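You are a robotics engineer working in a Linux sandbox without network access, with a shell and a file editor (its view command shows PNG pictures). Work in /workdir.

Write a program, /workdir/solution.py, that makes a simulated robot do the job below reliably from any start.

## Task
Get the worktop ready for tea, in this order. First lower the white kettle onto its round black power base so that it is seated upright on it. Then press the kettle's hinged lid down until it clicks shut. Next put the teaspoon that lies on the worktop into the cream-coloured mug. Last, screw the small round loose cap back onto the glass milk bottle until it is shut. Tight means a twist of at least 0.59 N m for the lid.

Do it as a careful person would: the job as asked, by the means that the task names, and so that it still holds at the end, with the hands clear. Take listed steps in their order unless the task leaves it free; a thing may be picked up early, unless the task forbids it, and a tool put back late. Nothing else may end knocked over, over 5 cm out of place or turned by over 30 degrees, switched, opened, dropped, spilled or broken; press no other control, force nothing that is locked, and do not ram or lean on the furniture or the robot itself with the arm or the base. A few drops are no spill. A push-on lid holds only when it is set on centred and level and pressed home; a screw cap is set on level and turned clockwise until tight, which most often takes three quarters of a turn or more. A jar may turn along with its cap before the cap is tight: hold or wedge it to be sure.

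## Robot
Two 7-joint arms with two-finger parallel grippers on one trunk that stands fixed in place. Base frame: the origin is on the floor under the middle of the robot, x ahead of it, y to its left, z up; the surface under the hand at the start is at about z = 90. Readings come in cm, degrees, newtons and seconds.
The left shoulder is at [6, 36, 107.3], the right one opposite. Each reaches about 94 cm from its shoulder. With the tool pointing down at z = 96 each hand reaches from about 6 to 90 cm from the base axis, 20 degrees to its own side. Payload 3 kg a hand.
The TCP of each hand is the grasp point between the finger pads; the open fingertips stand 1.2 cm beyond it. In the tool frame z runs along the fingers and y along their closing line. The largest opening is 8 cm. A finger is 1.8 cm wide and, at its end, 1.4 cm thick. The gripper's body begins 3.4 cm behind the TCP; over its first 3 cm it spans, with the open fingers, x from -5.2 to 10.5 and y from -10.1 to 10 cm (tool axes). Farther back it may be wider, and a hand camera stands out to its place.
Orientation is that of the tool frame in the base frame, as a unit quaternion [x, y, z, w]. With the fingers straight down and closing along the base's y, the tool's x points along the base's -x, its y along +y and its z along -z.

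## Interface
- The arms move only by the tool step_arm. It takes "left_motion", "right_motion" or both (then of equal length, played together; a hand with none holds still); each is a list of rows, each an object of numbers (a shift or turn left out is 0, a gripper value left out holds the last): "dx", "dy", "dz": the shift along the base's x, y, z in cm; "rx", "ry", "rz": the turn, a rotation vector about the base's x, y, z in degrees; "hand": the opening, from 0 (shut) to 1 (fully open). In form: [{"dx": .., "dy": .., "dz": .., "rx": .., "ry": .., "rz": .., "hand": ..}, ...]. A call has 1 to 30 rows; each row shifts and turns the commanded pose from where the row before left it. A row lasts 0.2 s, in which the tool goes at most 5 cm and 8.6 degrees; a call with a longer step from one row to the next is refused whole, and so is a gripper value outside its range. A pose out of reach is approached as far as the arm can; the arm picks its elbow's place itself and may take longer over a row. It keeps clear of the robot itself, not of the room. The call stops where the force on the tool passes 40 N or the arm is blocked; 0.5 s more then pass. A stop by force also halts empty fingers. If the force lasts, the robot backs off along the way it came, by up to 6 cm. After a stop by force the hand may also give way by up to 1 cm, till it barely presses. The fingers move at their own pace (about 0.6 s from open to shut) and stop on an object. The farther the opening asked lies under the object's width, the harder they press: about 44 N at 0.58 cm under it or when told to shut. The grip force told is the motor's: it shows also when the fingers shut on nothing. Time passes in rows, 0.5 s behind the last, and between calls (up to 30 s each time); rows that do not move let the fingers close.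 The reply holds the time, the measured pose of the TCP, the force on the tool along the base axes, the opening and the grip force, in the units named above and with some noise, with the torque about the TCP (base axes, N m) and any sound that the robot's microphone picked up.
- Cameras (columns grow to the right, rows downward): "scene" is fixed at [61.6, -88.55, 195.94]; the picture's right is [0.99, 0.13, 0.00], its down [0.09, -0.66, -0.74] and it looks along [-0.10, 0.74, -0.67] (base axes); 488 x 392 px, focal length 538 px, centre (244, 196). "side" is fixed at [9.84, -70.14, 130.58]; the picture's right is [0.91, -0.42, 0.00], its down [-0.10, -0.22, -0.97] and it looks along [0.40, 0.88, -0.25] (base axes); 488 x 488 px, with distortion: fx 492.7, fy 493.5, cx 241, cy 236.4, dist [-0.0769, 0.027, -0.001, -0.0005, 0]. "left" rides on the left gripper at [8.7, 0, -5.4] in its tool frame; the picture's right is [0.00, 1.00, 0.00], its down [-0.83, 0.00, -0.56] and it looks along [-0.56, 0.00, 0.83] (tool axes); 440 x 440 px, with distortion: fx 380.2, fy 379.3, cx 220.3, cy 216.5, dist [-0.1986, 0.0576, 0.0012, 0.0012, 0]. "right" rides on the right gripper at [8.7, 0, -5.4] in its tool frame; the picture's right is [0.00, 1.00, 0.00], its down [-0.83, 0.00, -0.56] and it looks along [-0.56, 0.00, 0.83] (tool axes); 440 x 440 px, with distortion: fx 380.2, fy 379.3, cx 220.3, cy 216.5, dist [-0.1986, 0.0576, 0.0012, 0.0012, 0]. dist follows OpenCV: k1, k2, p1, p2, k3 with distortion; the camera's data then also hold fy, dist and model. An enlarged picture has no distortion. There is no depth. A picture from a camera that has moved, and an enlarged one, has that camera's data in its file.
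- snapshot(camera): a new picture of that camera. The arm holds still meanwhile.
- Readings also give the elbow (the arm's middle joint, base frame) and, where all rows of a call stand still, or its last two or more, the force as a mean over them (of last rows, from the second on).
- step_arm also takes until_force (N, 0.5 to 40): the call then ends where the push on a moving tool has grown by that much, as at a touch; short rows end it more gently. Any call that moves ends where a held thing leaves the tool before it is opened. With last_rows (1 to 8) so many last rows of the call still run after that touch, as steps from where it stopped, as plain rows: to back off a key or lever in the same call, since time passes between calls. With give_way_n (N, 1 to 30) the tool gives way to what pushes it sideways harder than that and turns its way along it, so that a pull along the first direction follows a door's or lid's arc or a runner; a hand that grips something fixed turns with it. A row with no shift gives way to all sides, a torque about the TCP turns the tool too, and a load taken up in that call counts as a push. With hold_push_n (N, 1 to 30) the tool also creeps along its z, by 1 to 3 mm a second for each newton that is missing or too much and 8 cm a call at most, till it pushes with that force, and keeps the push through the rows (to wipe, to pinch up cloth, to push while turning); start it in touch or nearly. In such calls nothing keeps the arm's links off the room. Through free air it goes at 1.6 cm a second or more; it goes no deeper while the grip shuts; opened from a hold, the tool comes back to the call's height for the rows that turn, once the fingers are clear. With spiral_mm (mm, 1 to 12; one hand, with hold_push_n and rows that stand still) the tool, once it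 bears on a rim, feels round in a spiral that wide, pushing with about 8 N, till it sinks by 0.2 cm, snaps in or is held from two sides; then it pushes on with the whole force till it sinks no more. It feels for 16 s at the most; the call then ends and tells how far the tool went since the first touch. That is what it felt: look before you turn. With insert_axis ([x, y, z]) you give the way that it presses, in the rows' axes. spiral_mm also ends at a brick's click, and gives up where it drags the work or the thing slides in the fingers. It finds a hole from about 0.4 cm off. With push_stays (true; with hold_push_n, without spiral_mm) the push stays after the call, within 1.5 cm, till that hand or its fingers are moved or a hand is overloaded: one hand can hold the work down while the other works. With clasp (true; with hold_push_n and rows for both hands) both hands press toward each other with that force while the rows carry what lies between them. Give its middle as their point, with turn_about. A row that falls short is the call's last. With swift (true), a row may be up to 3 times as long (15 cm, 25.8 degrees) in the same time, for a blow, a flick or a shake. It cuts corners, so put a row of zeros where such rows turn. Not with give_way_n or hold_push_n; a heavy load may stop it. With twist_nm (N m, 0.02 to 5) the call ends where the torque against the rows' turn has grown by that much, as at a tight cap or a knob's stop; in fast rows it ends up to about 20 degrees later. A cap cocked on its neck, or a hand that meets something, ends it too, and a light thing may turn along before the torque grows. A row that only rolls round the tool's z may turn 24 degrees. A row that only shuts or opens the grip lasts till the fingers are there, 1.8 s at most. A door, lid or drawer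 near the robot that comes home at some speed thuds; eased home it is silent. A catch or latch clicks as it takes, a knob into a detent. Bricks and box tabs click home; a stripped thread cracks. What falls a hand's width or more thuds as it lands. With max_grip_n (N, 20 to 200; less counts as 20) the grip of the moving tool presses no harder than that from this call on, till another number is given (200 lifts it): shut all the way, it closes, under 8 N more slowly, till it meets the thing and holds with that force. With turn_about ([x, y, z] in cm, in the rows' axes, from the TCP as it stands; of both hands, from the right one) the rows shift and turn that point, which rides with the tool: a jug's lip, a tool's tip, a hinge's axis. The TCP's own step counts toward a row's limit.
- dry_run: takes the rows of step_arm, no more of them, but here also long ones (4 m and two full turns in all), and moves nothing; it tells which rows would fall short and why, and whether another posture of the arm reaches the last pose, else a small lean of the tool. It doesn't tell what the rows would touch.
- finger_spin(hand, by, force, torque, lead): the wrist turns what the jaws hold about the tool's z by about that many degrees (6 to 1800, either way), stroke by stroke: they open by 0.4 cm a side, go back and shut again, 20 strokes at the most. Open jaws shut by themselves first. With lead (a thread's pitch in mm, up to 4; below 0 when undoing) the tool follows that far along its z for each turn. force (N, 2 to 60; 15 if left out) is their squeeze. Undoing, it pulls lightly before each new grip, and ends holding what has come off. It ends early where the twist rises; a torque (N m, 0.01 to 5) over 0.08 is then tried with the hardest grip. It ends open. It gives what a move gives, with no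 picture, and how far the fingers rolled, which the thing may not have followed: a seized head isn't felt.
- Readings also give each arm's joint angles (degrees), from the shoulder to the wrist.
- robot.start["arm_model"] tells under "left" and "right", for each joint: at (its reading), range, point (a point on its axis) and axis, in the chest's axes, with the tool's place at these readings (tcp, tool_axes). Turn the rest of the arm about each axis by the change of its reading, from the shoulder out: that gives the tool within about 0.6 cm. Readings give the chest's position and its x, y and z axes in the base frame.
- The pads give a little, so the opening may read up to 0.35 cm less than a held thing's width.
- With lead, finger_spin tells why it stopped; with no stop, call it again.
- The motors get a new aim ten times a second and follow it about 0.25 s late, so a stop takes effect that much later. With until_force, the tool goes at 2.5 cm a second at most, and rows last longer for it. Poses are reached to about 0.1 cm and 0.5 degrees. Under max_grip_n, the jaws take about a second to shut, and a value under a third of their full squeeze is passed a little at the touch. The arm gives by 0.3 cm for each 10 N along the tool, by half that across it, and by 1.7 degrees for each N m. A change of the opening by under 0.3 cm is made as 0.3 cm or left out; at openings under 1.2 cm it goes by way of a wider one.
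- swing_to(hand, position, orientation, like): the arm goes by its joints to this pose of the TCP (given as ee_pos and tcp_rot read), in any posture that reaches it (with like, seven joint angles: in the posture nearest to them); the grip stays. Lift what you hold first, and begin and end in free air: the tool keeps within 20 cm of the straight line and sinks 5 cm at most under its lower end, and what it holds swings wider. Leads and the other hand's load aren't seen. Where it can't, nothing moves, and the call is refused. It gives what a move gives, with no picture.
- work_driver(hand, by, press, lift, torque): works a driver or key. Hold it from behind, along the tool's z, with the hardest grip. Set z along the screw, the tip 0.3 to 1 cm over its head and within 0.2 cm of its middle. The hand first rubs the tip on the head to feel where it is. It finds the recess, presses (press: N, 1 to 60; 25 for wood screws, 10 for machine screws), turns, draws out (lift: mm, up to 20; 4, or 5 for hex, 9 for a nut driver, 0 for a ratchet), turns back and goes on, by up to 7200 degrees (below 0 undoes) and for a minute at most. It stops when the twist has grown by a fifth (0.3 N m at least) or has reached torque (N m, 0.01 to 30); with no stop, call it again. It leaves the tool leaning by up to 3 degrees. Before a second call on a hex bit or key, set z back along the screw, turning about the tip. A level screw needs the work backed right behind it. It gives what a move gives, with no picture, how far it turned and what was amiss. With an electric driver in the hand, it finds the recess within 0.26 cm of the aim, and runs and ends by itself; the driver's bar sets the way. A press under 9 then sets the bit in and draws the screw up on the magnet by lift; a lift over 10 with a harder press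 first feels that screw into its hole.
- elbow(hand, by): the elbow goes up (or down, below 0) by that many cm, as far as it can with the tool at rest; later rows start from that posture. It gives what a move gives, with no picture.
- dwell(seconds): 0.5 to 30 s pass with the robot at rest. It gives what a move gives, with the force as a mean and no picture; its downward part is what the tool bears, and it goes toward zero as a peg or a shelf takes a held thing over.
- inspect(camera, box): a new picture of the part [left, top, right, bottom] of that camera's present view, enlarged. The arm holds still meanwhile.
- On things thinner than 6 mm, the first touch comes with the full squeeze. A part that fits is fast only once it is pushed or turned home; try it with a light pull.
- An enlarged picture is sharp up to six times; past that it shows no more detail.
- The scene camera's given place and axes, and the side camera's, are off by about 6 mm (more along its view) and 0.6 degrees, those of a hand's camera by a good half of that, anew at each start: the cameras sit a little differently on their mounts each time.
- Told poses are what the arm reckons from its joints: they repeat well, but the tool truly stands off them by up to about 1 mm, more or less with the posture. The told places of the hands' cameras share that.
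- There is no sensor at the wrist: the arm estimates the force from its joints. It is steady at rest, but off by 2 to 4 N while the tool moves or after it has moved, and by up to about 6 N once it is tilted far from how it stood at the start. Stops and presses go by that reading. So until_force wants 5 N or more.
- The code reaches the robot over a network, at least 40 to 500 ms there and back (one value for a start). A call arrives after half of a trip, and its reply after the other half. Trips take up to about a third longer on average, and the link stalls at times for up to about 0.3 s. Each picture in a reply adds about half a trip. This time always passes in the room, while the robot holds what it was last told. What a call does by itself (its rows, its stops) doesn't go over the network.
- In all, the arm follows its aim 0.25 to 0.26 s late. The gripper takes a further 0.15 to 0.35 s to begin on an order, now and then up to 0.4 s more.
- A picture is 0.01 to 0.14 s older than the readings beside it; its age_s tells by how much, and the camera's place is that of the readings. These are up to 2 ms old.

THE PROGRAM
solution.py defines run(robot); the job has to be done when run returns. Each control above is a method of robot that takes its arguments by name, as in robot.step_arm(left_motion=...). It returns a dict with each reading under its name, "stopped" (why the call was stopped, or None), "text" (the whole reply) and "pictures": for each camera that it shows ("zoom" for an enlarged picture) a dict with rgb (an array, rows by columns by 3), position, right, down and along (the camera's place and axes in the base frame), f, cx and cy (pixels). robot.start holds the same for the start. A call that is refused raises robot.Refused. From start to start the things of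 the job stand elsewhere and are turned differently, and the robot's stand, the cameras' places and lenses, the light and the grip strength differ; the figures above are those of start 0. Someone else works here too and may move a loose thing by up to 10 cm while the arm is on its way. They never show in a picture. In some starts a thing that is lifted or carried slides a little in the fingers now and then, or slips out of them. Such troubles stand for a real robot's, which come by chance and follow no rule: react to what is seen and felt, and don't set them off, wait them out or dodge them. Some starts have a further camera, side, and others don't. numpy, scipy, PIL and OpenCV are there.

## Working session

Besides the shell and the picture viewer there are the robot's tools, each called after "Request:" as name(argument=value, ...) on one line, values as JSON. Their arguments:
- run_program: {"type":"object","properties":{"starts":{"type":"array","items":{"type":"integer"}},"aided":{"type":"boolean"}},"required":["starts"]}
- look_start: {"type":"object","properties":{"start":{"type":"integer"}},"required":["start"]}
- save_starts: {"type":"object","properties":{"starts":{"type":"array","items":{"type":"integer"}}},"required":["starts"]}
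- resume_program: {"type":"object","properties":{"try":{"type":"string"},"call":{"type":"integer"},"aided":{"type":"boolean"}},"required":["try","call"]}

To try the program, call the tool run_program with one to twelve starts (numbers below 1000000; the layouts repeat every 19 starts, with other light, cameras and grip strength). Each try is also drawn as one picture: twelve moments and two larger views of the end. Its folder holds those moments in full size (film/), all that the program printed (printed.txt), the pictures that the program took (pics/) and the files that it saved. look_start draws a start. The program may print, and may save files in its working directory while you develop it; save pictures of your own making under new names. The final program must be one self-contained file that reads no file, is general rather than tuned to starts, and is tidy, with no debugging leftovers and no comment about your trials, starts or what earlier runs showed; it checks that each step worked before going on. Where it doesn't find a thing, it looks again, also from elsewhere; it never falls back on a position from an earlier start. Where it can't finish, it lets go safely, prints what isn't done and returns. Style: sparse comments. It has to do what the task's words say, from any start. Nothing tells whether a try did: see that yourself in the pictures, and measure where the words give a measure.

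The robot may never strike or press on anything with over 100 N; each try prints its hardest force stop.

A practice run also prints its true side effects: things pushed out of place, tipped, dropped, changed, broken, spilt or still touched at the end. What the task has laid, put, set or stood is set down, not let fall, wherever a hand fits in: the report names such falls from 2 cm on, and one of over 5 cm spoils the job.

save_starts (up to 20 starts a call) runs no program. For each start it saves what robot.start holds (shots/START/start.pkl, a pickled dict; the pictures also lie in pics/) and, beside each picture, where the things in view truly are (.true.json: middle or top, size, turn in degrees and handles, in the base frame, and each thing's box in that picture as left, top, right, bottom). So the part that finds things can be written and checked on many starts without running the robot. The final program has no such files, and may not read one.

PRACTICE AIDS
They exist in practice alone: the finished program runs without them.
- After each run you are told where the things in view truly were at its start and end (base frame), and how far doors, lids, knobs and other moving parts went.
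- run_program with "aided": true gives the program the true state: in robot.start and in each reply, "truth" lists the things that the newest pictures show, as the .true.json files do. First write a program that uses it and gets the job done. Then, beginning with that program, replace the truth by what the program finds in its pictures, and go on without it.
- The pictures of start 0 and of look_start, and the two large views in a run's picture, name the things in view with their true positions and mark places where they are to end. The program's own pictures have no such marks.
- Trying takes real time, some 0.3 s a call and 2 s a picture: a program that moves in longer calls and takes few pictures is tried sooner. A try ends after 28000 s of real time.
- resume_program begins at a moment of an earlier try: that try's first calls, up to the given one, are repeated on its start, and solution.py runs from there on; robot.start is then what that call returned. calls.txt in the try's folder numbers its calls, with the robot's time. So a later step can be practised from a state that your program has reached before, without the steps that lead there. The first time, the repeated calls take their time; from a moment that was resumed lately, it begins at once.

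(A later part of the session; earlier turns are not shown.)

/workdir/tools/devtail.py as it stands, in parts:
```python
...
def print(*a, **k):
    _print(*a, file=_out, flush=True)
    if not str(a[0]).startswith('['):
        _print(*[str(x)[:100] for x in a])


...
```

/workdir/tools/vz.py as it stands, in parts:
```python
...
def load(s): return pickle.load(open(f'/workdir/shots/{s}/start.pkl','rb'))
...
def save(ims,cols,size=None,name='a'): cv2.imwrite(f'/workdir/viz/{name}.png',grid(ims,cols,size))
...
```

Request:
run_program(starts=[2056,2057,2058,2059,2060,2061,2062,2063,2064,2065,2066,2067])

```text
start 2056: the program ran to its end; ended at 601 s after 320 calls; force stops 0; side effects: none; picture: runs/063_start2056/film.png
truly, at the start (base frame, cm): kettle middle [43.1, 32.4, 99.8], turned 38.0 degrees; kettle base top [89.4, 36.2, 91.7], turned -23.0 degrees; kettle lid middle [44.7, 33.8, 115.6], turned to 81.8 degrees (shut 0.0, open 82.0); teaspoon middle [39.8, -8.1, 90.7], turned -150.0 degrees; mug middle [48.3, 7.7, 94.7], turned 50.0 degrees; glass milk bottle middle [61.2, -4.5, 99.4], turned -58.0 degrees; kettle switch middle [50.9, 26.4, 92.2], turned to 0.0 degrees (shut 0.0, open 14.0)
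truly, at the end (base frame, cm): kettle middle [88.4, 33.5, 101.4], turned -101.0 degrees; kettle base top [89.4, 36.2, 91.7], turned -23.0 degrees; kettle lid middle [89.0, 36.2, 111.5], turned to -0.0 degrees (shut 0.0, open 82.0); teaspoon middle [47.4, 8.6, 97.0], turned -105.0 degrees; mug middle [48.0, 8.1, 94.7], turned 52.0 degrees; glass milk bottle middle [61.1, -4.0, 99.4], turned -64.0 degrees
truly, parts that move: kettle lid turns from 0 (shut) to 82 (open) degrees: 81.8 at the start, -0 to 82 on the way, -0 at the end; kettle switch turns from 0 (shut) to 14 (open) degrees: 0 at the start, 0 to 0 on the way, 0 at the end; kitchen scale tare button slides from 0 (shut) to 2 (open) mm: -0 at the start, -0 to -0 on the way, -0 at the end; dial turns from 0 (shut) to 355 (open) degrees: 0 at the start, 0 to 0 on the way, 0 at the end; left crockery cupboard door turns from 0 (shut) to 108 (open) degrees: 0 at the start, 0 to 0 on the way, 0 at the end; top drawer slides from 0 (shut) to 475 (open) mm: 0 at the start, 0 to 0 on the way, 0 at the end; second drawer slides from 0 (shut) to 475 (open) mm: 0 at the start, 0 to 0 on the way, 0 at the end; third drawer slides from 0 (shut) to 475 (open) mm: 0 at the start, 0 to 0 on the way, 0 at the end
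return_bottle: the left arm left its way: None
All done.

start 2057: the program ran to its end; ended at 610 s after 346 calls; force stops 0; side effects: none; picture: runs/063_start2057/film.png
truly, at the start (base frame, cm): kettle middle [13.4, 77.2, 99.8], turned 130.0 degrees; kettle base top [57.0, 98.2, 91.7], turned 28.0 degrees; kettle lid middle [11.9, 78.9, 115.6], turned to 81.8 degrees (shut 0.0, open 82.0); teaspoon middle [56.7, 21.1, 90.7], turned 107.0 degrees; mug middle [41.2, 43.1, 94.7], turned 157.0 degrees; glass milk bottle middle [60.6, 58.9, 99.4], turned 63.0 degrees; kettle switch middle [19.2, 85.3, 92.2], turned to 0.0 degrees (shut 0.0, open 14.0)
truly, at the end (base frame, cm): kettle middle [58.1, 95.4, 101.4], turned -61.0 degrees; kettle base top [57.0, 98.2, 91.7], turned 28.0 degrees; kettle lid middle [56.7, 97.9, 111.5], turned to -0.0 degrees (shut 0.0, open 82.0); teaspoon middle [42.6, 40.3, 97.0], turned 87.0 degrees; mug middle [41.3, 43.1, 94.7], turned 156.0 degrees; glass milk bottle middle [60.4, 58.1, 99.4], turned 64.0 degrees
truly, parts that move: kettle lid turns from 0 (shut) to 82 (open) degrees: 81.8 at the start, -0 to 82 on the way, -0 at the end; kettle switch turns from 0 (shut) to 14 (open) degrees: 0 at the start, 0 to 0 on the way, 0 at the end; dial turns from 0 (shut) to 355 (open) degrees: 0 at the start, 0 to 0 on the way, 0 at the end; kitchen scale tare button slides from 0 (shut) to 2 (open) mm: -0 at the start, -0 to -0 on the way, -0 at the end; left crockery cupboard door turns from 0 (shut) to 108 (open) degrees: 0 at the start, 0 to 0 on the way, 0 at the end; top drawer slides from 0 (shut) to 475 (open) mm: 0 at the start, 0 to 0 on the way, 0 at the end; dishwasher power button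 slides from 0 (shut) to 2 (open) mm: -0 at the start, -0 to -0 on the way, -0 at the end; second drawer slides from 0 (shut) to 475 (open) mm: 0 at the start, 0 to 0 on the way, 0 at the end
All done.

start 2058: the program ran to its end; ended at 690 s after 388 calls; force stops 0; side effects: none; picture: runs/063_start2058/film.png
truly, at the start (base frame, cm): kettle middle [48.7, 37.1, 99.8], turned -27.0 degrees; kettle base top [94.9, 40.0, 91.7], turned -73.0 degrees; kettle lid middle [50.6, 36.1, 115.6], turned to 81.8 degrees (shut 0.0, open 82.0); teaspoon middle [43.7, -10.0, 90.7], turned -157.0 degrees; mug middle [55.7, 9.0, 94.7], turned -5.0 degrees; glass milk bottle middle [68.3, -1.9, 99.4], turned -151.0 degrees; crockery cupboard light button middle [83.4, -3.0, 140.6], slid to -0.0 (shut 0.0, open 0.2)
truly, at the end (base frame, cm): kettle middle [95.1, 37.2, 101.4], turned -87.0 degrees; kettle lid middle [95.1, 40.0, 111.5], turned to -0.0 degrees (shut 0.0, open 82.0); teaspoon middle [54.0, 11.2, 97.0], turned -94.0 degrees; mug middle [55.7, 9.0, 94.7], turned -5.0 degrees; glass milk bottle middle [68.2, -1.8, 99.4], turned -151.0 degrees
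truly, parts that move: kettle lid turns from 0 (shut) to 82 (open) degrees: 81.8 at the start, -0 to 82 on the way, -0 at the end; crockery cupboard light button slides from 0 (shut) to 2 (open) mm: -0 at the start, -0 to -0 on the way, -0 at the end; kettle switch turns from 0 (shut) to 14 (open) degrees: 0 at the start, 0 to 0 on the way, 0 at the end; dial turns from 0 (shut) to 355 (open) degrees: 0 at the start, 0 to 0 on the way, 0 at the end; kitchen scale tare button slides from 0 (shut) to 2 (open) mm: -0 at the start, -0 to -0 on the way, -0 at the end; left crockery cupboard door turns from 0 (shut) to 108 (open) degrees: 0 at the start, 0 to 0 on the way, 0 at the end; second drawer slides from 0 (shut) to 475 (open) mm: 0 at the start, 0 to 0 on the way, 0 at the end; top drawer slides from 0 (shut) to 475 (open) mm: 0 at the start, 0 to 0 on the way, 0 at the end
put_spoon: the right hand does not hold the spoon
All done.

start 2059: the program ran to its end; ended at 508 s after 265 calls; force stops 0; side effects: none; picture: runs/063_start2059/film.png
truly, at the start (base frame, cm): kettle middle [50.7, 22.4, 99.8], turned -176.0 degrees; kettle base top [98.9, 45.3, 91.7], turned -55.0 degrees; kettle lid middle [48.5, 22.1, 115.6], turned to 81.8 degrees (shut 0.0, open 82.0); teaspoon middle [61.8, -24.2, 90.7], turned -166.0 degrees; mug middle [49.9, -2.9, 94.7], turned -38.0 degrees; glass milk bottle middle [74.6, -8.1, 99.4], turned 72.0 degrees; kettle switch middle [47.5, 31.8, 92.2], turned to 0.0 degrees (shut 0.0, open 14.0)
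truly, at the end (base frame, cm): kettle middle [96.0, 44.8, 101.4], turned -172.0 degrees; kettle base top [98.9, 45.3, 91.7], turned -55.0 degrees; kettle lid middle [98.7, 45.1, 111.5], turned to -0.0 degrees (shut 0.0, open 82.0); teaspoon middle [47.7, 0.4, 97.1], turned -78.0 degrees; mug middle [49.8, -2.6, 94.7], turned -34.0 degrees; glass milk bottle middle [74.6, -8.1, 99.4], turned 73.0 degrees
truly, parts that move: kettle lid turns from 0 (shut) to 82 (open) degrees: 81.8 at the start, -0 to 82 on the way, -0 at the end; kettle switch turns from 0 (shut) to 14 (open) degrees: 0 at the start, 0 to 0 on the way, 0 at the end; dial turns from 0 (shut) to 355 (open) degrees: 0 at the start, 0 to 0 on the way, 0 at the end; kitchen scale tare button slides from 0 (shut) to 2 (open) mm: -0 at the start, -0 to -0 on the way, -0 at the end; top drawer slides from 0 (shut) to 475 (open) mm: 0 at the start, 0 to 0 on the way, 0 at the end; second drawer slides from 0 (shut) to 475 (open) mm: 0 at the start, 0 to 0 on the way, 0 at the end; third drawer slides from 0 (shut) to 475 (open) mm: 0 at the start, 0 to 0 on the way, 0 at the end; left crockery cupboard door turns from 0 (shut) to 108 (open) degrees: 0 at the start, 0 to 0 on the way, 0 at the end
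All done.

start 2060: the program ran to its end; ended at 598 s after 317 calls; force stops 0; side effects: none; picture: runs/063_start2060/film.png
truly, at the start (base frame, cm): kettle middle [46.3, 38.0, 99.8], turned 117.0 degrees; kettle base top [96.7, 46.1, 92.0], turned -110.0 degrees; kettle lid middle [45.3, 39.9, 115.6], turned to 81.8 degrees (shut 0.0, open 82.0); teaspoon middle [49.3, -23.0, 90.7], turned -1.0 degrees; mug middle [42.9, 8.8, 94.7], turned 23.0 degrees; glass milk bottle middle [72.5, -3.9, 99.4], turned -94.0 degrees; kettle switch middle [53.9, 44.5, 92.2], turned to 0.0 degrees (shut 0.0, open 14.0); crockery cupboard light button middle [83.4, 2.0, 140.6], slid to -0.0 (shut 0.0, open 0.2)
truly, at the end (base frame, cm): kettle middle [96.0, 43.1, 101.7], turned -101.0 degrees; kettle base top [96.7, 46.0, 92.0], turned -110.0 degrees; kettle lid middle [96.2, 45.8, 111.8], turned to -0.0 degrees (shut 0.0, open 82.0); teaspoon middle [40.1, 6.7, 96.9], turned 49.0 degrees; mug middle [42.9, 8.8, 94.7], turned 23.0 degrees; glass milk bottle middle [72.8, -4.2, 99.4], turned -93.0 degrees
truly, parts that move: kettle lid turns from 0 (shut) to 82 (open) degrees: 81.8 at the start, -0 to 82 on the way, -0 at the end; kettle switch turns from 0 (shut) to 14 (open) degrees: 0 at the start, 0 to 0 on the way, 0 at the end; crockery cupboard light button slides from 0 (shut) to 2 (open) mm: -0 at the start, -0 to -0 on the way, -0 at the end; dial turns from 0 (shut) to 355 (open) degrees: 0 at the start, 0 to 0 on the way, 0 at the end; kitchen scale tare button slides from 0 (shut) to 2 (open) mm: -0 at the start, -0 to -0 on the way, -0 at the end; top drawer slides from 0 (shut) to 475 (open) mm: 0 at the start, 0 to 0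 on the way, 0 at the end; second drawer slides from 0 (shut) to 475 (open) mm: 0 at the start, 0 to 0 on the way, 0 at the end; left crockery cupboard door turns from 0 (shut) to 108 (open) degrees: 0 at the start, 0 to 0 on the way, 0 at the end
All done.

start 2061: the program ran to its end; ended at 566 s after 312 calls; force stops 0; side effects: none; picture: runs/063_start2061/film.png
truly, at the start (base frame, cm): kettle middle [45.2, 48.3, 99.8], turned -91.0 degrees; kettle base top [98.3, 44.5, 91.7], turned -139.0 degrees; kettle lid middle [45.2, 46.1, 115.6], turned to 81.8 degrees (shut 0.0, open 82.0); teaspoon middle [43.4, 5.7, 90.7], turned -68.0 degrees; mug middle [55.7, 10.2, 94.7], turned 50.0 degrees; glass milk bottle middle [67.4, -1.3, 99.4], turned -1.0 degrees; kettle switch middle [35.5, 46.1, 92.2], turned to 0.0 degrees (shut 0.0, open 14.0)
truly, at the end (base frame, cm): kettle middle [95.3, 45.0, 101.4], turned 172.0 degrees; kettle base top [98.3, 44.5, 91.7], turned -139.0 degrees; kettle lid middle [98.1, 44.5, 111.5], turned to -0.0 degrees (shut 0.0, open 82.0); teaspoon middle [55.9, 10.1, 96.9], turned -139.0 degrees; mug middle [55.7, 10.2, 94.7], turned 50.0 degrees; glass milk bottle middle [67.5, -1.3, 99.4], turned -1.0 degrees
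truly, parts that move: kettle lid turns from 0 (shut) to 82 (open) degrees: 81.8 at the start, -0 to 82 on the way, -0 at the end; kettle switch turns from 0 (shut) to 14 (open) degrees: 0 at the start, 0 to 0 on the way, 0 at the end; kitchen scale tare button slides from 0 (shut) to 2 (open) mm: -0 at the start, -0 to -0 on the way, -0 at the end; dial turns from 0 (shut) to 355 (open) degrees: 0 at the start, 0 to 0 on the way, 0 at the end; top drawer slides from 0 (shut) to 475 (open) mm: 0 at the start, 0 to 0 on the way, 0 at the end; second drawer slides from 0 (shut) to 475 (open) mm: 0 at the start, 0 to 0 on the way, 0 at the end; third drawer slides from 0 (shut) to 475 (open) mm: 0 at the start, 0 to 0 on the way, 0 at the end
All done.

start 2062: the program ran to its end; ended at 673 s after 390 calls; force stops 0; side effects: none; picture: runs/063_start2062/film.png
truly, at the start (base frame, cm): kettle middle [48.3, 42.0, 99.8], turned -165.0 degrees; kettle base top [98.4, 29.0, 92.1], turned -109.0 degrees; kettle lid middle [46.2, 41.3, 115.6], turned to 81.8 degrees (shut 0.0, open 82.0); teaspoon middle [41.2, -16.8, 90.7], turned 80.0 degrees; mug middle [54.9, 6.9, 94.7], turned -16.0 degrees; glass milk bottle middle [53.4, -7.8, 99.4], turned -179.0 degrees
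truly, at the end (base frame, cm): kettle middle [95.9, 30.5, 101.6], turned 144.0 degrees; kettle base top [98.5, 28.9, 92.0], turned -109.0 degrees; kettle lid middle [97.7, 29.0, 111.8], turned to -0.0 degrees (shut 0.0, open 82.0); teaspoon middle [52.3, 6.0, 96.8], turned 59.0 degrees; mug middle [54.9, 6.9, 94.7], turned -16.0 degrees; glass milk bottle middle [53.7, -6.4, 99.4], turned 179.0 degrees; lid middle [53.7, -6.4, 108.6], turned 67.0 degrees
truly, parts that move: kettle lid turns from 0 (shut) to 82 (open) degrees: 81.8 at the start, -0 to 82 on the way, -0 at the end; kettle switch turns from 0 (shut) to 14 (open) degrees: 0 at the start, 0 to 0 on the way, 0 at the end; dial turns from 0 (shut) to 355 (open) degrees: 0 at the start, 0 to 0 on the way, 0 at the end; kitchen scale tare button slides from 0 (shut) to 2 (open) mm: -0 at the start, -0 to -0 on the way, -0 at the end; left crockery cupboard door turns from 0 (shut) to 108 (open) degrees: 0 at the start, 0 to 0 on the way, 0 at the end; top drawer slides from 0 (shut) to 475 (open) mm: 0 at the start, 0 to 0 on the way, 0 at the end; second drawer slides from 0 (shut) to 475 (open) mm: 0 at the start, 0 to 0 on the way, 0 at the end; dishwasher power button slides from 0 (shut) to 2 (open) mm: -0 at the start, -0 to -0 on the way, -0 at the end
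seat_kettle: the kettle is no longer where it was
return_bottle: the bottle slid in the fingers
All done.

start 2063: the program ran to its end; ended at 632 s after 354 calls; force stops 0; side effects: none; picture: runs/063_start2063/film.png
truly, at the start (base frame, cm): kettle middle [52.1, 36.8, 99.8], turned 112.0 degrees; kettle base top [98.2, 47.1, 91.7], turned -145.0 degrees; kettle lid middle [51.2, 38.8, 115.6], turned to 81.8 degrees (shut 0.0, open 82.0); teaspoon middle [50.1, -10.4, 90.7], turned -97.0 degrees; mug middle [62.1, 10.0, 94.7], turned -74.0 degrees; glass milk bottle middle [82.2, -8.8, 99.4], turned -117.0 degrees; lid middle [60.0, -17.0, 90.6], turned -90.0 degrees
truly, at the end (base frame, cm): kettle middle [97.4, 44.1, 101.4], turned -103.0 degrees; kettle base top [98.2, 47.1, 91.7], turned -145.0 degrees; kettle lid middle [98.0, 46.9, 111.5], turned to -0.0 degrees (shut 0.0, open 82.0); teaspoon middle [62.3, 13.4, 96.9], turned -114.0 degrees; mug middle [62.1, 10.0, 94.7], turned -74.0 degrees; glass milk bottle middle [82.2, -9.2, 99.4], turned -121.0 degrees
truly, parts that move: kettle lid turns from 0 (shut) to 82 (open) degrees: 81.8 at the start, -0 to 82 on the way, -0 at the end; kettle switch turns from 0 (shut) to 14 (open) degrees: 0 at the start, 0 to 0 on the way, 0 at the end; kitchen scale tare button slides from 0 (shut) to 2 (open) mm: -0 at the start, -0 to -0 on the way, -0 at the end; left crockery cupboard door turns from 0 (shut) to 108 (open) degrees: 0 at the start, 0 to 0 on the way, 0 at the end; dial turns from 0 (shut) to 355 (open) degrees: 0 at the start, 0 to 0 on the way, 0 at the end; top drawer slides from 0 (shut) to 475 (open) mm: 0 at the start, 0 to 0 on the way, 0 at the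 end; second drawer slides from 0 (shut) to 475 (open) mm: 0 at the start, 0 to 0 on the way, 0 at the end; third drawer slides from 0 (shut) to 475 (open) mm: 0 at the start, 0 to 0 on the way, 0 at the end
All done.

start 2064: the program ran to its end; ended at 713 s after 396 calls; force stops 0; side effects: none; picture: runs/063_start2064/film.png
truly, at the start (base frame, cm): kettle middle [56.4, 31.8, 99.8], turned 76.0 degrees; kettle base top [95.8, 41.3, 91.7], turned -33.0 degrees; kettle lid middle [56.9, 33.9, 115.6], turned to 81.8 degrees (shut 0.0, open 82.0); teaspoon middle [55.2, -5.8, 90.7], turned -173.0 degrees; mug middle [70.1, 5.6, 94.7], turned 175.0 degrees; glass milk bottle middle [78.9, -4.8, 99.4], turned 162.0 degrees; kettle switch middle [66.4, 31.8, 92.2], turned to 0.0 degrees (shut 0.0, open 14.0)
truly, at the end (base frame, cm): kettle middle [95.4, 38.3, 101.4], turned -96.0 degrees; kettle base top [95.8, 41.3, 91.7], turned -33.0 degrees; kettle lid middle [95.7, 41.1, 111.5], turned to -0.0 degrees (shut 0.0, open 82.0); teaspoon middle [73.5, 4.7, 96.9], turned 149.0 degrees; mug middle [70.1, 5.6, 94.7], turned 175.0 degrees; glass milk bottle middle [78.5, -5.4, 99.4], turned 162.0 degrees
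truly, parts that move: kettle lid turns from 0 (shut) to 82 (open) degrees: 81.8 at the start, -0 to 82 on the way, -0 at the end; kettle switch turns from 0 (shut) to 14 (open) degrees: 0 at the start, 0 to 0 on the way, 0 at the end; dial turns from 0 (shut) to 355 (open) degrees: 0 at the start, 0 to 0 on the way, 0 at the end; kitchen scale tare button slides from 0 (shut) to 2 (open) mm: -0 at the start, -0 to -0 on the way, -0 at the end; top drawer slides from 0 (shut) to 475 (open) mm: 0 at the start, 0 to 0 on the way, 0 at the end; second drawer slides from 0 (shut) to 475 (open) mm: 0 at the start, 0 to 0 on the way, 0 at the end; pan cupboard door turns from 0 (shut) to 108 (open) degrees: 0 at the start, 0 to 0 on the way, 0 at the end; left crockery cupboard door turns from 0 (shut) to 108 (open) degrees: 0 at the start, 0 to 0 on the way, 0 at the end
put_spoon: the left hand does not hold the spoon
All done.

start 2065: the program ran to its end; ended at 890 s after 490 calls; force stops 0; side effects: none; picture: runs/063_start2065/film.png
truly, at the start (base frame, cm): kettle middle [52.4, 41.2, 99.8], turned -62.0 degrees; kettle base top [92.6, 44.6, 91.7], turned 120.0 degrees; kettle lid middle [53.4, 39.3, 115.6], turned to 81.8 degrees (shut 0.0, open 82.0); teaspoon middle [48.8, -25.5, 90.7], turned 142.0 degrees; mug middle [59.3, 8.7, 94.7], turned -114.0 degrees; glass milk bottle middle [82.8, 0.5, 99.4], turned -81.0 degrees; kettle switch middle [44.9, 34.6, 92.2], turned to 0.0 degrees (shut 0.0, open 14.0)
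truly, at the end (base frame, cm): kettle middle [92.2, 42.0, 101.4], turned -102.0 degrees; kettle lid middle [92.9, 44.7, 111.5], turned to -0.0 degrees (shut 0.0, open 82.0); teaspoon middle [61.3, 12.0, 97.0], turned -133.0 degrees; mug middle [59.4, 8.8, 94.7], turned -112.0 degrees; glass milk bottle middle [83.0, 0.7, 99.4], turned -83.0 degrees
truly, parts that move: kettle lid turns from 0 (shut) to 82 (open) degrees: 81.8 at the start, -0 to 82 on the way, -0 at the end; kettle switch turns from 0 (shut) to 14 (open) degrees: 0 at the start, 0 to 0 on the way, 0 at the end; crockery cupboard light button slides from 0 (shut) to 2 (open) mm: -0 at the start, -0 to -0 on the way, -0 at the end; dial turns from 0 (shut) to 355 (open) degrees: 0 at the start, 0 to 0 on the way, 0 at the end; kitchen scale tare button slides from 0 (shut) to 2 (open) mm: -0 at the start, -0 to -0 on the way, -0 at the end; top drawer slides from 0 (shut) to 475 (open) mm: 0 at the start, 0 to 0 on the way, 0 at the end; second drawer slides from 0 (shut) to 475 (open) mm: 0 at the start, 0 to 0 on the way, 0 at the end; third drawer slides from 0 (shut) to 475 (open) mm: 0 at the start, 0 to 0 on the way, 0 at the end
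cap_bottle: the cap does not settle on the bottle's mouth
cap_bottle: the cap comes off at a light pull
All done.

start 2066: the program ran to its end; ended at 711 s after 364 calls; force stops 0; side effects: none; picture: runs/063_start2066/film.png
truly, at the start (base frame, cm): kettle middle [46.7, 49.4, 99.8], turned 69.0 degrees; kettle base top [93.8, 44.9, 91.7], turned -11.0 degrees; kettle lid middle [47.4, 51.5, 115.6], turned to 81.8 degrees (shut 0.0, open 82.0); teaspoon middle [57.6, -2.3, 90.7], turned -153.0 degrees; mug middle [54.2, 8.1, 94.7], turned -178.0 degrees; glass milk bottle middle [74.1, 0.6, 99.4], turned 130.0 degrees; kettle switch middle [56.6, 48.3, 92.2], turned to 0.0 degrees (shut 0.0, open 14.0)
truly, at the end (base frame, cm): kettle middle [94.6, 41.9, 101.4], turned -75.0 degrees; kettle base top [93.8, 44.9, 91.7], turned -11.0 degrees; kettle lid middle [94.0, 44.6, 111.5], turned to -0.0 degrees (shut 0.0, open 82.0); teaspoon middle [55.4, 7.2, 96.6], turned 55.0 degrees; mug middle [54.2, 8.1, 94.7], turned -178.0 degrees; glass milk bottle middle [74.1, 1.0, 99.4], turned 130.0 degrees
truly, parts that move: kettle lid turns from 0 (shut) to 82 (open) degrees: 81.8 at the start, -0 to 82 on the way, -0 at the end; kettle switch turns from 0 (shut) to 14 (open) degrees: 0 at the start, 0 to 0 on the way, 0 at the end; dial turns from 0 (shut) to 355 (open) degrees: 0 at the start, 0 to 0 on the way, 0 at the end; kitchen scale tare button slides from 0 (shut) to 2 (open) mm: -0 at the start, -0 to -0 on the way, -0 at the end; top drawer slides from 0 (shut) to 475 (open) mm: 0 at the start, 0 to 0 on the way, 0 at the end; second drawer slides from 0 (shut) to 475 (open) mm: 0 at the start, 0 to 0 on the way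, 0 at the end; third drawer slides from 0 (shut) to 475 (open) mm: 0 at the start, 0 to 0 on the way, 0 at the end; left crockery cupboard door turns from 0 (shut) to 108 (open) degrees: 0 at the start, 0 to 0 on the way, 0 at the end
All done.

start 2067: the program ran to its end; ended at 1027 s after 495 calls; force stops 0; side effects: none; picture: runs/063_start2067/film.png
truly, at the start (base frame, cm): kettle middle [13.9, 70.7, 99.8], turned 20.0 degrees; kettle base top [47.0, 103.3, 91.7], turned -161.0 degrees; kettle lid middle [15.9, 71.6, 115.6], turned to 81.8 degrees (shut 0.0, open 82.0); teaspoon middle [45.0, 33.6, 90.7], turned -143.0 degrees; mug middle [38.4, 48.0, 94.7], turned -147.0 degrees; glass milk bottle middle [63.1, 50.4, 99.4], turned -143.0 degrees; kettle switch middle [19.5, 62.5, 92.2], turned to 0.0 degrees (shut 0.0, open 14.0)
truly, at the end (base frame, cm): kettle middle [49.4, 101.8, 101.4], turned -36.0 degrees; kettle base top [47.0, 103.3, 91.7], turned -161.0 degrees; kettle lid middle [47.1, 103.5, 111.5], turned to -0.0 degrees (shut 0.0, open 82.0); teaspoon middle [38.2, 50.6, 97.2], turned -43.0 degrees; mug middle [38.4, 48.0, 94.7], turned -147.0 degrees; glass milk bottle middle [63.0, 50.7, 99.4], turned -143.0 degrees
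truly, parts that move: kettle lid turns from 0 (shut) to 82 (open) degrees: 81.8 at the start, -0 to 82 on the way, -0 at the end; kettle switch turns from 0 (shut) to 14 (open) degrees: 0 at the start, 0 to 0 on the way, 0 at the end; kitchen scale tare button slides from 0 (shut) to 2 (open) mm: -0 at the start, -0 to -0 on the way, -0 at the end; left crockery cupboard door turns from 0 (shut) to 108 (open) degrees: 0 at the start, 0 to 0 on the way, 0 at the end; dial turns from 0 (shut) to 355 (open) degrees: 0 at the start, 0 to 0 on the way, 0 at the end; top drawer slides from 0 (shut) to 475 (open) mm: 0 at the start, 0 to 0 on the way, 0 at the end; second drawer slides from 0 (shut) to 475 (open) mm: 0 at the start, 0 to 0 on the way, 0 at the end; dishwasher power button slides from 0 (shut) to 2 (open) mm: -0 at the start, -0 to -0 on the way, -0 at the end
put_spoon: the left arm left its way: stopped (left hand): the held thing left the tool; the commanded pose is now the measured one
cap_bottle: the bottle slid in the fingers
return_bottle: the bottle slid in the fingers
return_bottle: the bottle slid in the fingers
All done.
```

```bash
cd /workdir && ls runs/063_start2056 runs/063_start2056/film | head -50 && python3 -c "
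from PIL import Image
print(Image.open('runs/063_start2056/film.png').size)"; ls tools
```

```text
runs/063_start2056:
calls.txt
film
film.png
pics
printed.txt
solution.py

runs/063_start2056/film:
00_0s.png
01_23s.png
02_61s.png
03_93s.png
04_119s.png
05_150s.png
06_186s.png
07_237s.png
08_296s.png
09_407s.png
10_508s.png
11_601s.png
(1280, 1000)
__pycache__
build.sh
cam.py
core.py
core1.py
data.py
dbg.py
devtail.py
evc.py
evf.py
fake.py
fing.py
grid.py
lg.sh
mont.py
plan.py
room.py
rv.py
scan1.py
scan2.py
sm.sh
summ.py
vz.py
```

View /workdir/runs/063_start2065/film.png

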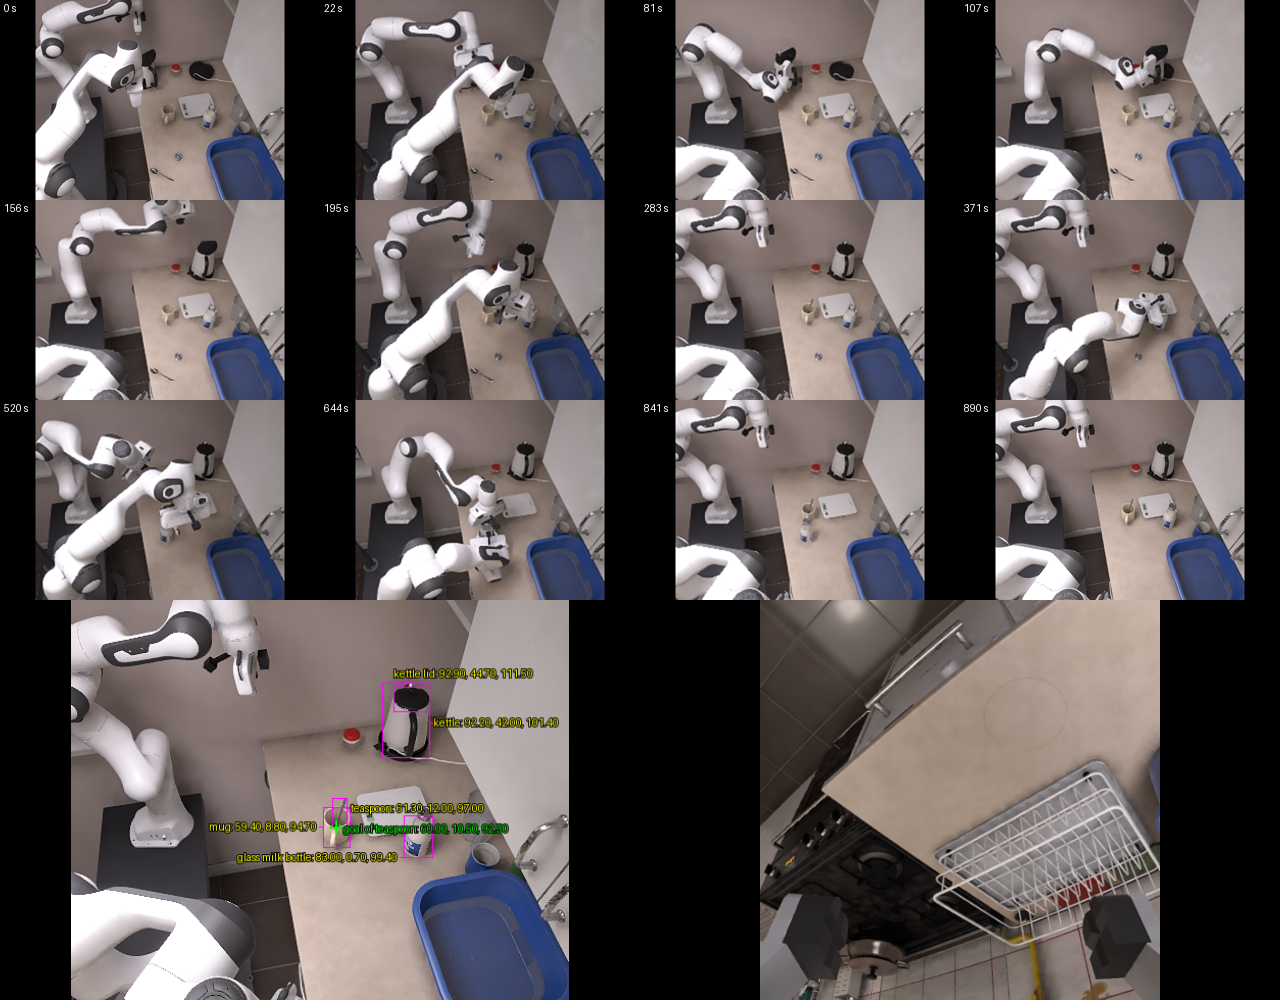

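```bash
cd /workdir && ls runs/063_start2056/pics | tail -8; tail -5 runs/063_start2056/calls.txt | cut -c1-220; python3 -c "
from PIL import Image
print(Image.open('runs/063_start2056/film/11_601s.png').size)"; cat runs/063_start2056/pics/$(ls runs/063_start2056/pics | grep json | tail -1); cat tools/mont.py; for s in runs/063_start*; do echo $s $(ls $s/pics | grep png | tail -3); done
```

```text
337_right.json
337_right.png
342_right.json
342_right.png
346_right.json
346_right.png
364_right.json
364_right.png
316 594.4 s swing_to
317 596.5 s swing_to
318 597.7 s dwell
319 598.0 s snapshot
320 600.4 s swing_to
(640, 400)
{"position": [44.07, -12.2, 142.6], "right": [0.4218, 0.8497, 0.3165], "down": [0.8323, -0.5013, 0.2366], "along": [0.3596, 0.1637, -0.9187], "f": 380.2, "cx": 220.3, "cy": 216.5, "fy": 379.3, "dist": [-0.1986, 0.0576, 0.0012, 0.0012, 0], "model": "radial", "age_s": 0.03}import pickle,numpy as np,cv2
for g in range(0,20,4):
    rows=[]
    for s in range(g,g+4):
        d=pickle.load(open(f'shots/{s}/start.pkl','rb'))
        r=[]
        for c in ['scene','side','right','left']:
            im=np.zeros((440,488 if c in('scene','side') else 440,3),np.uint8)
            if c in d['pictures']:
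                a=d['pictures'][c]['rgb'][-440:]
                im[:a.shape[0],:a.shape[1]]=a
            cv2.putText(im,f'{s} {c}',(5,20),0,0.7,(255,255,0),2)
            r.append(im)
        rows.append(np.hstack(r))
    cv2.imwrite(f'viz/m{g}.png',np.vstack(rows)[:,:,::-1])
runs/063_start2056 342_right.png 346_right.png 364_right.png
runs/063_start2057 364_left.png 367_left.png 388_left.png
runs/063_start2058 406_left.png 409_left.png 431_right.png
runs/063_start2059 252_right.png 258_right.png 265_right.png
runs/063_start2060 338_left.png 341_left.png 357_right.png
runs/063_start2061 328_left.png 331_left.png 353_right.png
runs/063_start2062 412_right.png 415_right.png 432_right.png
runs/063_start2063 372_right.png 375_right.png 394_right.png
runs/063_start2064 418_left.png 421_left.png 440_right.png
runs/063_start2065 516_right.png 519_right.png 539_left.png
runs/063_start2066 388_left.png 391_left.png 409_left.png
runs/063_start2067 529_left.png 532_left.png 546_left.png
```

```bash
cd /workdir && cat > tools/ends.py <<'E'
import sys,json,glob,re,numpy as np,cv2
# ends.py OUT run:start:bx,by:kx,ky:mx,my ...
def proj(c,p):
    d=np.array(p)-c['position']; x,y,z=d@c['right'],d@c['down'],d@c['along']
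    if z<1: return None
    x/=z;y/=z;r2=x*x+y*y
    if r2>0.6: return None
    k=c.get('dist',[0]*5); g=1+k[0]*r2+k[1]*r2*r2
    return x*g*c['f']+c['cx'],y*g*c.get('fy',c['f'])+c['cy'],c['f']/z
def crop(d,p,half,last=8):
    best=None
    js=sorted(glob.glob(d+'/pics/*.json'),key=lambda f:int(f.split('/')[-1].split('_')[0]))
    for j in js[::-1][:last]:
        c=json.load(open(j)); q=proj(c,p)
        if q and 15<q[0]<425 and 15<q[1]<400:
            im=cv2.imread(j[:-4]+'png'); r=int(half*q[2])
            im=cv2.copyMakeBorder(im,300,300,300,300,0)
            u,v=int(q[0])+300,int(q[1])+300
            o=cv2.resize(im[v-r:v+r,u-r:u+r],(210,210),interpolation=cv2.INTER_CUBIC)
            cv2.putText(o,j.split('/')[-1][:-5],(3,204),0,0.45,(0,255,255),1)
            return o
    return np.zeros((210,210,3),np.uint8)
tiles=[]
for a in sys.argv[2:]:
    run,s,b,k,m=a.split(':'); d=f'runs/{run}_start{s}'
    f=lambda t:[float(v) for v in t.split(',')]
    t=np.vstack([crop(d,f(b)+[107],6),crop(d,f(k)+[100],17,14),crop(d,f(m)+[98],9,14)])
    cv2.putText(t,s,(3,18),0,0.6,(0,0,255),2); tiles.append(t)
while len(tiles)%6: tiles.append(np.zeros_like(tiles[0]))
cv2.imwrite(sys.argv[1],np.vstack([np.hstack(tiles[i:i+6]) for i in range(0,len(tiles),6)]))
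E
python3 tools/ends.py viz/ends063.png 063:2056:61.1,-4:89.4,36.2:48,8.1 063:2057:60.4,58.1:57,98.2:41.3,43.1 063:2058:68.2,-1.8:94.9,40:55.7,9 063:2059:74.6,-8.1:98.9,45.3:49.8,-2.6 063:2060:72.8,-4.2:96.7,46:42.9,8.8 063:2061:67.5,-1.3:98.3,44.5:55.7,10.2 063:2062:53.7,-6.4:98.5,28.9:54.9,6.9 063:2063:82.2,-9.2:98.2,47.1:62.1,10 063:2064:78.5,-5.4:95.8,41.3:70.1,5.6 063:2065:83,0.7:92.6,44.6:59.4,8.8 063:2066:74.1,1:93.8,44.9:54.2,8.1 063:2067:63,50.7:47,103.3:38.4,48
```

```text
(no output)
```

View /workdir/viz/ends063.png

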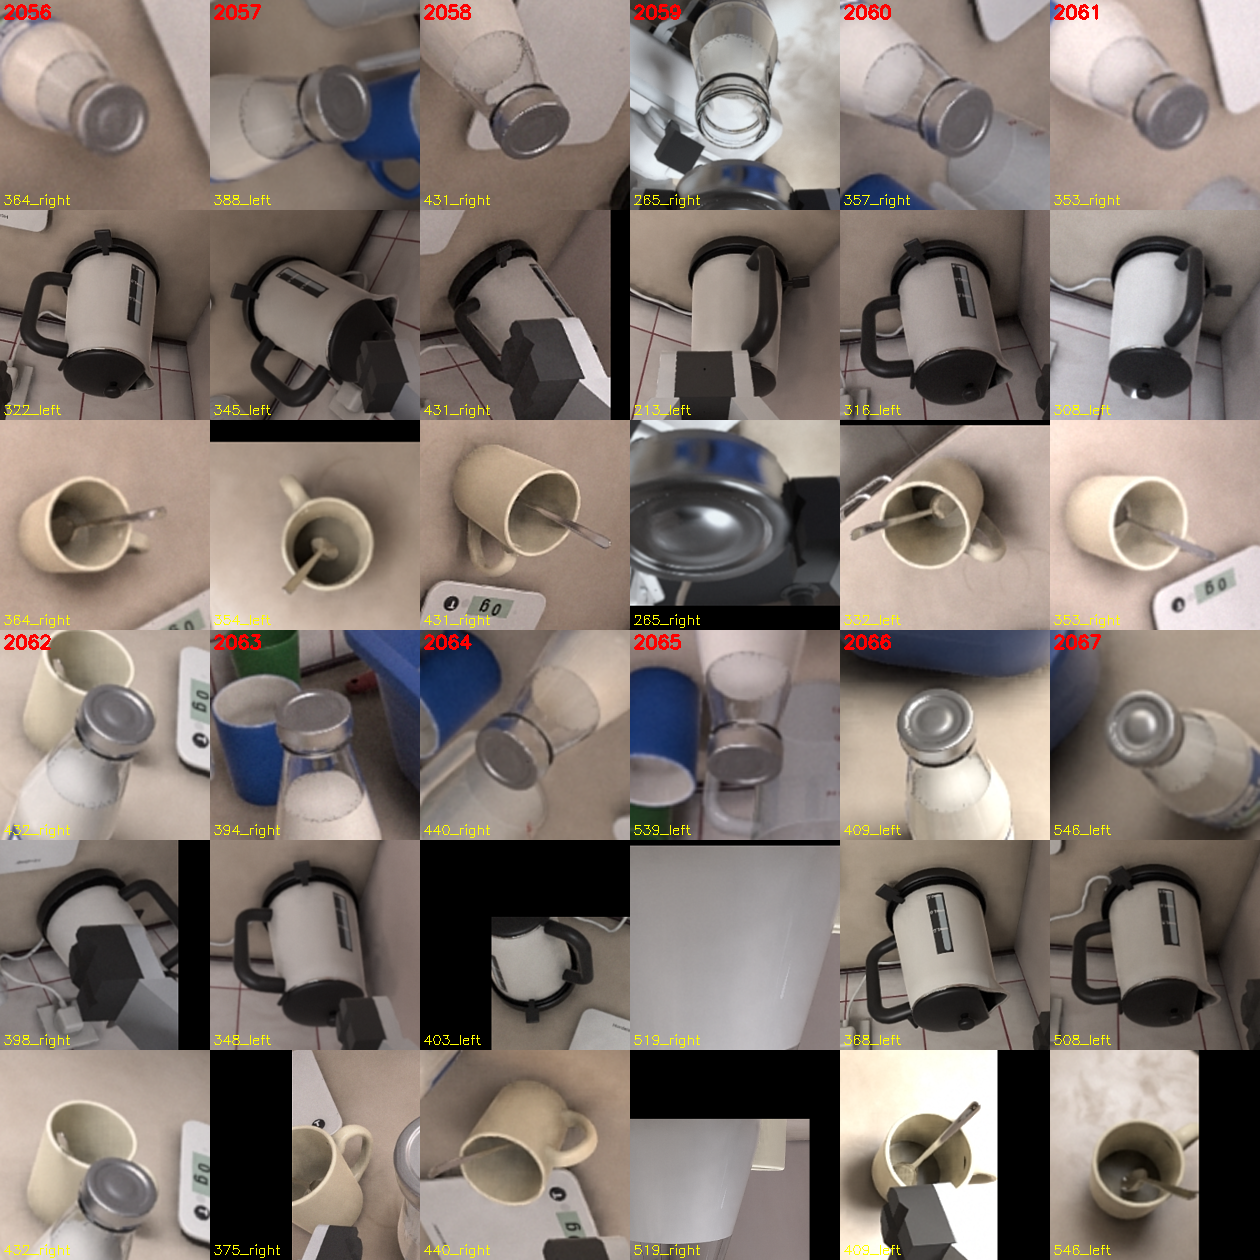

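```bash
cd /workdir && python3 - <<'E'
from PIL import Image
import glob
f=sorted(glob.glob('runs/063_start2059/film/*'))[-1]
im=Image.open(f); print(f, im.size)
big=Image.open('runs/063_start2059/film.png').crop((0,600,640,1000))
big.crop((200,60,520,340)).resize((1120,980),Image.BICUBIC).save('viz/e2059a.png')
im.crop((200,60,520,340)).resize((1120,980),Image.BICUBIC).save('viz/e2059.png')
E
tail -42 runs/063_start2059/calls.txt | tr '\n' ';'
```

```text
runs/063_start2059/film/11_508s.png (640, 400)
224 430.4 s swing_to;225 431.9 s swing_to;226 433.1 s dwell;227 433.4 s snapshot;228 435.8 s step_arm;229 438.8 s step_arm;230 441.9 s step_arm;231 443.4 s step_arm;232 444.9 s step_arm;233 446.4 s step_arm;234 448.0 s step_arm;235 449.5 s step_arm;236 451.1 s step_arm;237 452.6 s step_arm;238 454.1 s step_arm;239 455.6 s step_arm;240 457.2 s step_arm;241 458.7 s step_arm;242 460.3 s step_arm;243 461.8 s step_arm;244 463.4 s step_arm;245 464.9 s step_arm;246 466.4 s step_arm;247 468.0 s step_arm;248 469.3 s step_arm;249 471.3 s step_arm;250 472.4 s step_arm;251 476.4 s step_arm;252 480.7 s step_arm;253 483.1 s step_arm;254 484.5 s step_arm;255 485.8 s step_arm;256 487.5 s step_arm;257 490.7 s step_arm;258 492.4 s step_arm;259 495.0 s step_arm;260 497.6 s swing_to;261 500.2 s swing_to;262 501.3 s swing_to;263 502.4 s swing_to;264 505.1 s swing_to;265 507.8 s swing_to;
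```

View /workdir/viz/e2059.png

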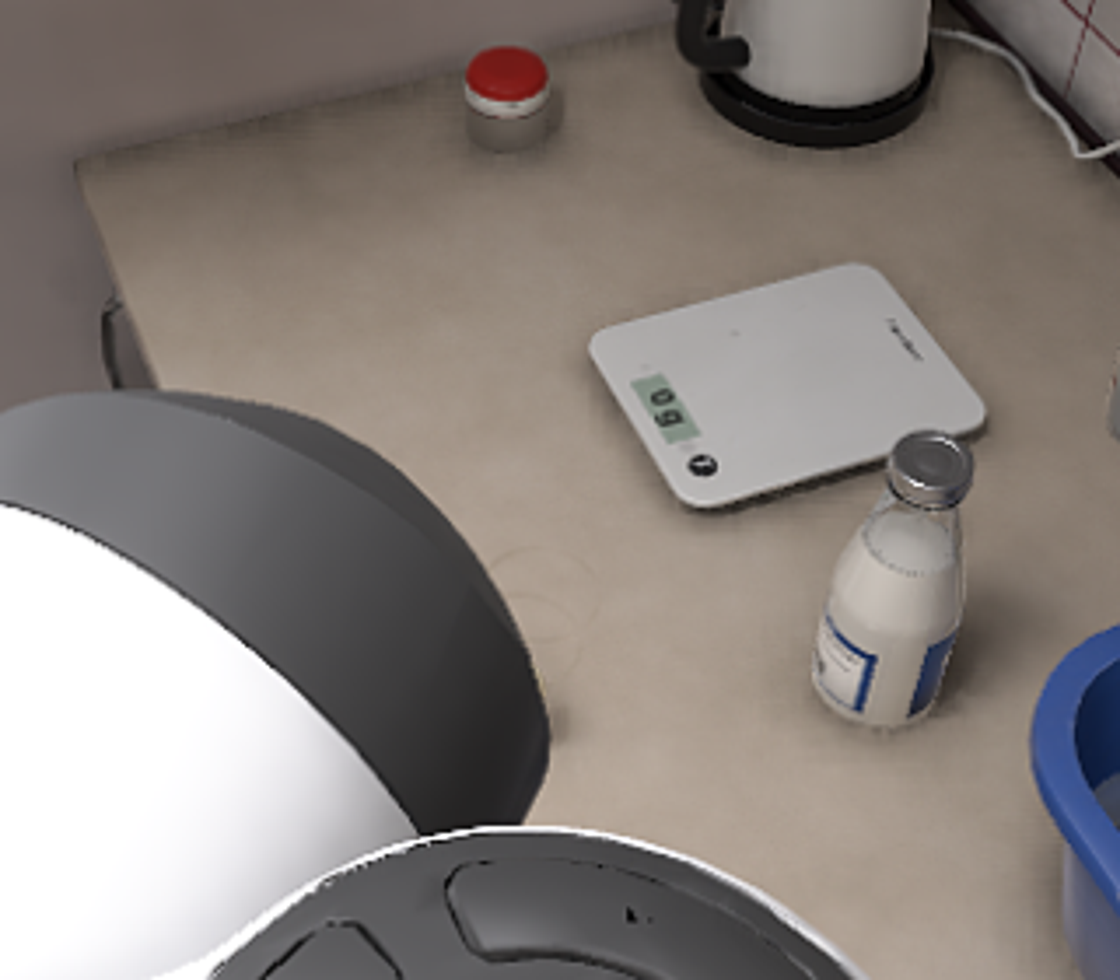

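```bash
cd /workdir && grep -l "cord out" runs/*/printed.txt | while read f; do s=$(echo $f | sed 's/.*start\([0-9]*\).*/\1/'); echo $f layout $((s%19)); done; grep -n "def cord_over" -A32 src/f_find.py; ls extra
```

```text
runs/044_start75/printed.txt layout 18
runs/053_start2013/printed.txt layout 18
runs/056_start2032/printed.txt layout 18
154:def cord_over(picture, base, room):
155-    """Points at which the white cord shows against the kettle's dark base."""
156-    grid = lattice(0.2, 0.2, 0, count=45).reshape(91, 91, 3)
157-    points = apply(base, grid + 2.5 * UP)
158-    tones, seen = picture.colours(points)
159-    glare = 2 * tones[..., 0] - ndimage.grey_opening(tones[..., 0], 9) - worktop_tone(picture, room)[0]
160-    return points[(glare * seen > 1.15) & (norm(grid) < 8.2)][::4]
161-
162-
163-class Imprint:
164-    """The edges that a gripped thing shows to the hand's camera, by which it is followed if it slips."""
165-    PLAY = np.array([0.5, 0.2, 0.08, 1.5, 3, 5])
166-
167-    def __init__(self, picture, kind, pose):
168-        points, self.tangents = traced(picture, kind.outline, pose, [(pose, kind.solid)])
169-        offsets = np.linspace(-0.45, 0.45, 61)[:, None]
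170-        trials = points + offsets[..., None] * unit(np.cross(self.tangents, points - apply(inv(pose), picture.eye)))
171-        across, along, seen = picture.edges(apply(pose, trials), self.tangents @ pose[:3, :3].T, 1.4)
172-        merit = (across - 3 * along) * seen * np.exp(-10 * offsets ** 2)
173-        clear = merit.max(0) > 0.012 ** 2
174-        self.points, self.tangents = trials[merit.argmax(0), np.arange(len(points))][clear], self.tangents[clear]
175-        self.first = {width: self.contrast(picture, pose, width) for width in (5.5, 3.5, 2.2, 1.4)}
176-
177-    def contrast(self, picture, poses, width):
178-        tangents = self.tangents @ np.swapaxes(poses[..., :3, :3], -1, -2)
179-        across, _, seen = picture.edges(apply(poses, self.points), tangents, width)
180-        return np.log1p(across / 0.012 ** 2) * seen
181-
182-    def follow(self, picture, pose, pivot):
183-        """The pose to which the thing has shifted and swivelled about the pivot, and how sure that is, up to 1."""
184-        def rate(moves, width):
185-            poses = pose @ frame(pivot + moves[:, :3], spin(moves[:, 3:])) @ frame(-pivot)
186-            shares = np.minimum(self.contrast(picture, poses, width), self.first[width]).sum(-1)
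base.py
cap_drop.py
cap_slip.py
grasp.py
kettle_only.py
oncord.py
probe.py
refuse.py
reseat.py
room_only.py
shifts.py
spoon_drop.py
spoon_grip.py
wash.py
```

```bash
cd /workdir && ls -d runs/*start{18,37,75,2013,2032,2051,113,56,94} 2>/dev/null; cat runs/056_start2032/printed.txt | cut -c1-200 | head -80; cat extra/oncord.py
```

```text
runs/012_start18
runs/013_start18
runs/014_start18
runs/026_start18
runs/027_start18
runs/028_start18
runs/035_start18
runs/036_start18
runs/037_start18
runs/038_start18
runs/038_start37
runs/039_start18
runs/039_start37
runs/044_start75
runs/053_start2013
runs/054_start18
runs/054_start37
runs/056_start2032
runs/057_start2051
runs/062_start2051
Not done: get the cord out from under the kettle


def run(robot):
    try:
        tea = Tea(Rig(robot))
        tea.clear_base = lambda: tea.locate_base()
        def land(load, entry, seat):
            tea.set_down(load.hand, "kettle", seat @ load.held)
            for dz in (0.2, 0.2, 0.2):
                tea.rig.glide(load.hand, lifted(tea.rig.pose(load.hand), -dz), 0.1)
                tea.rig.snapshot(load.hand)
                _log('sunk', place(load.pose()), tea.rig.read['left_force'], *_kb())
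        tea.feel_for_seat = land
        achieved(tea.seat_kettle, 1)
        _log('final', *_kb())
        for k in range(2):
            _STATE['tag'] = 'after'
            tea.view(place(tea.at['base']) + 3 * UP + [0, -6 * k, 0], 40)
            _log('final', *_kb())
        achieved(tea.shut_lid, 2)
        tea.view(place(tea.at['base']) + 3 * UP, 40)
        _log('final', *_kb())
    finally:
        _json.dump(_META, open('meta.json', 'w'))
```

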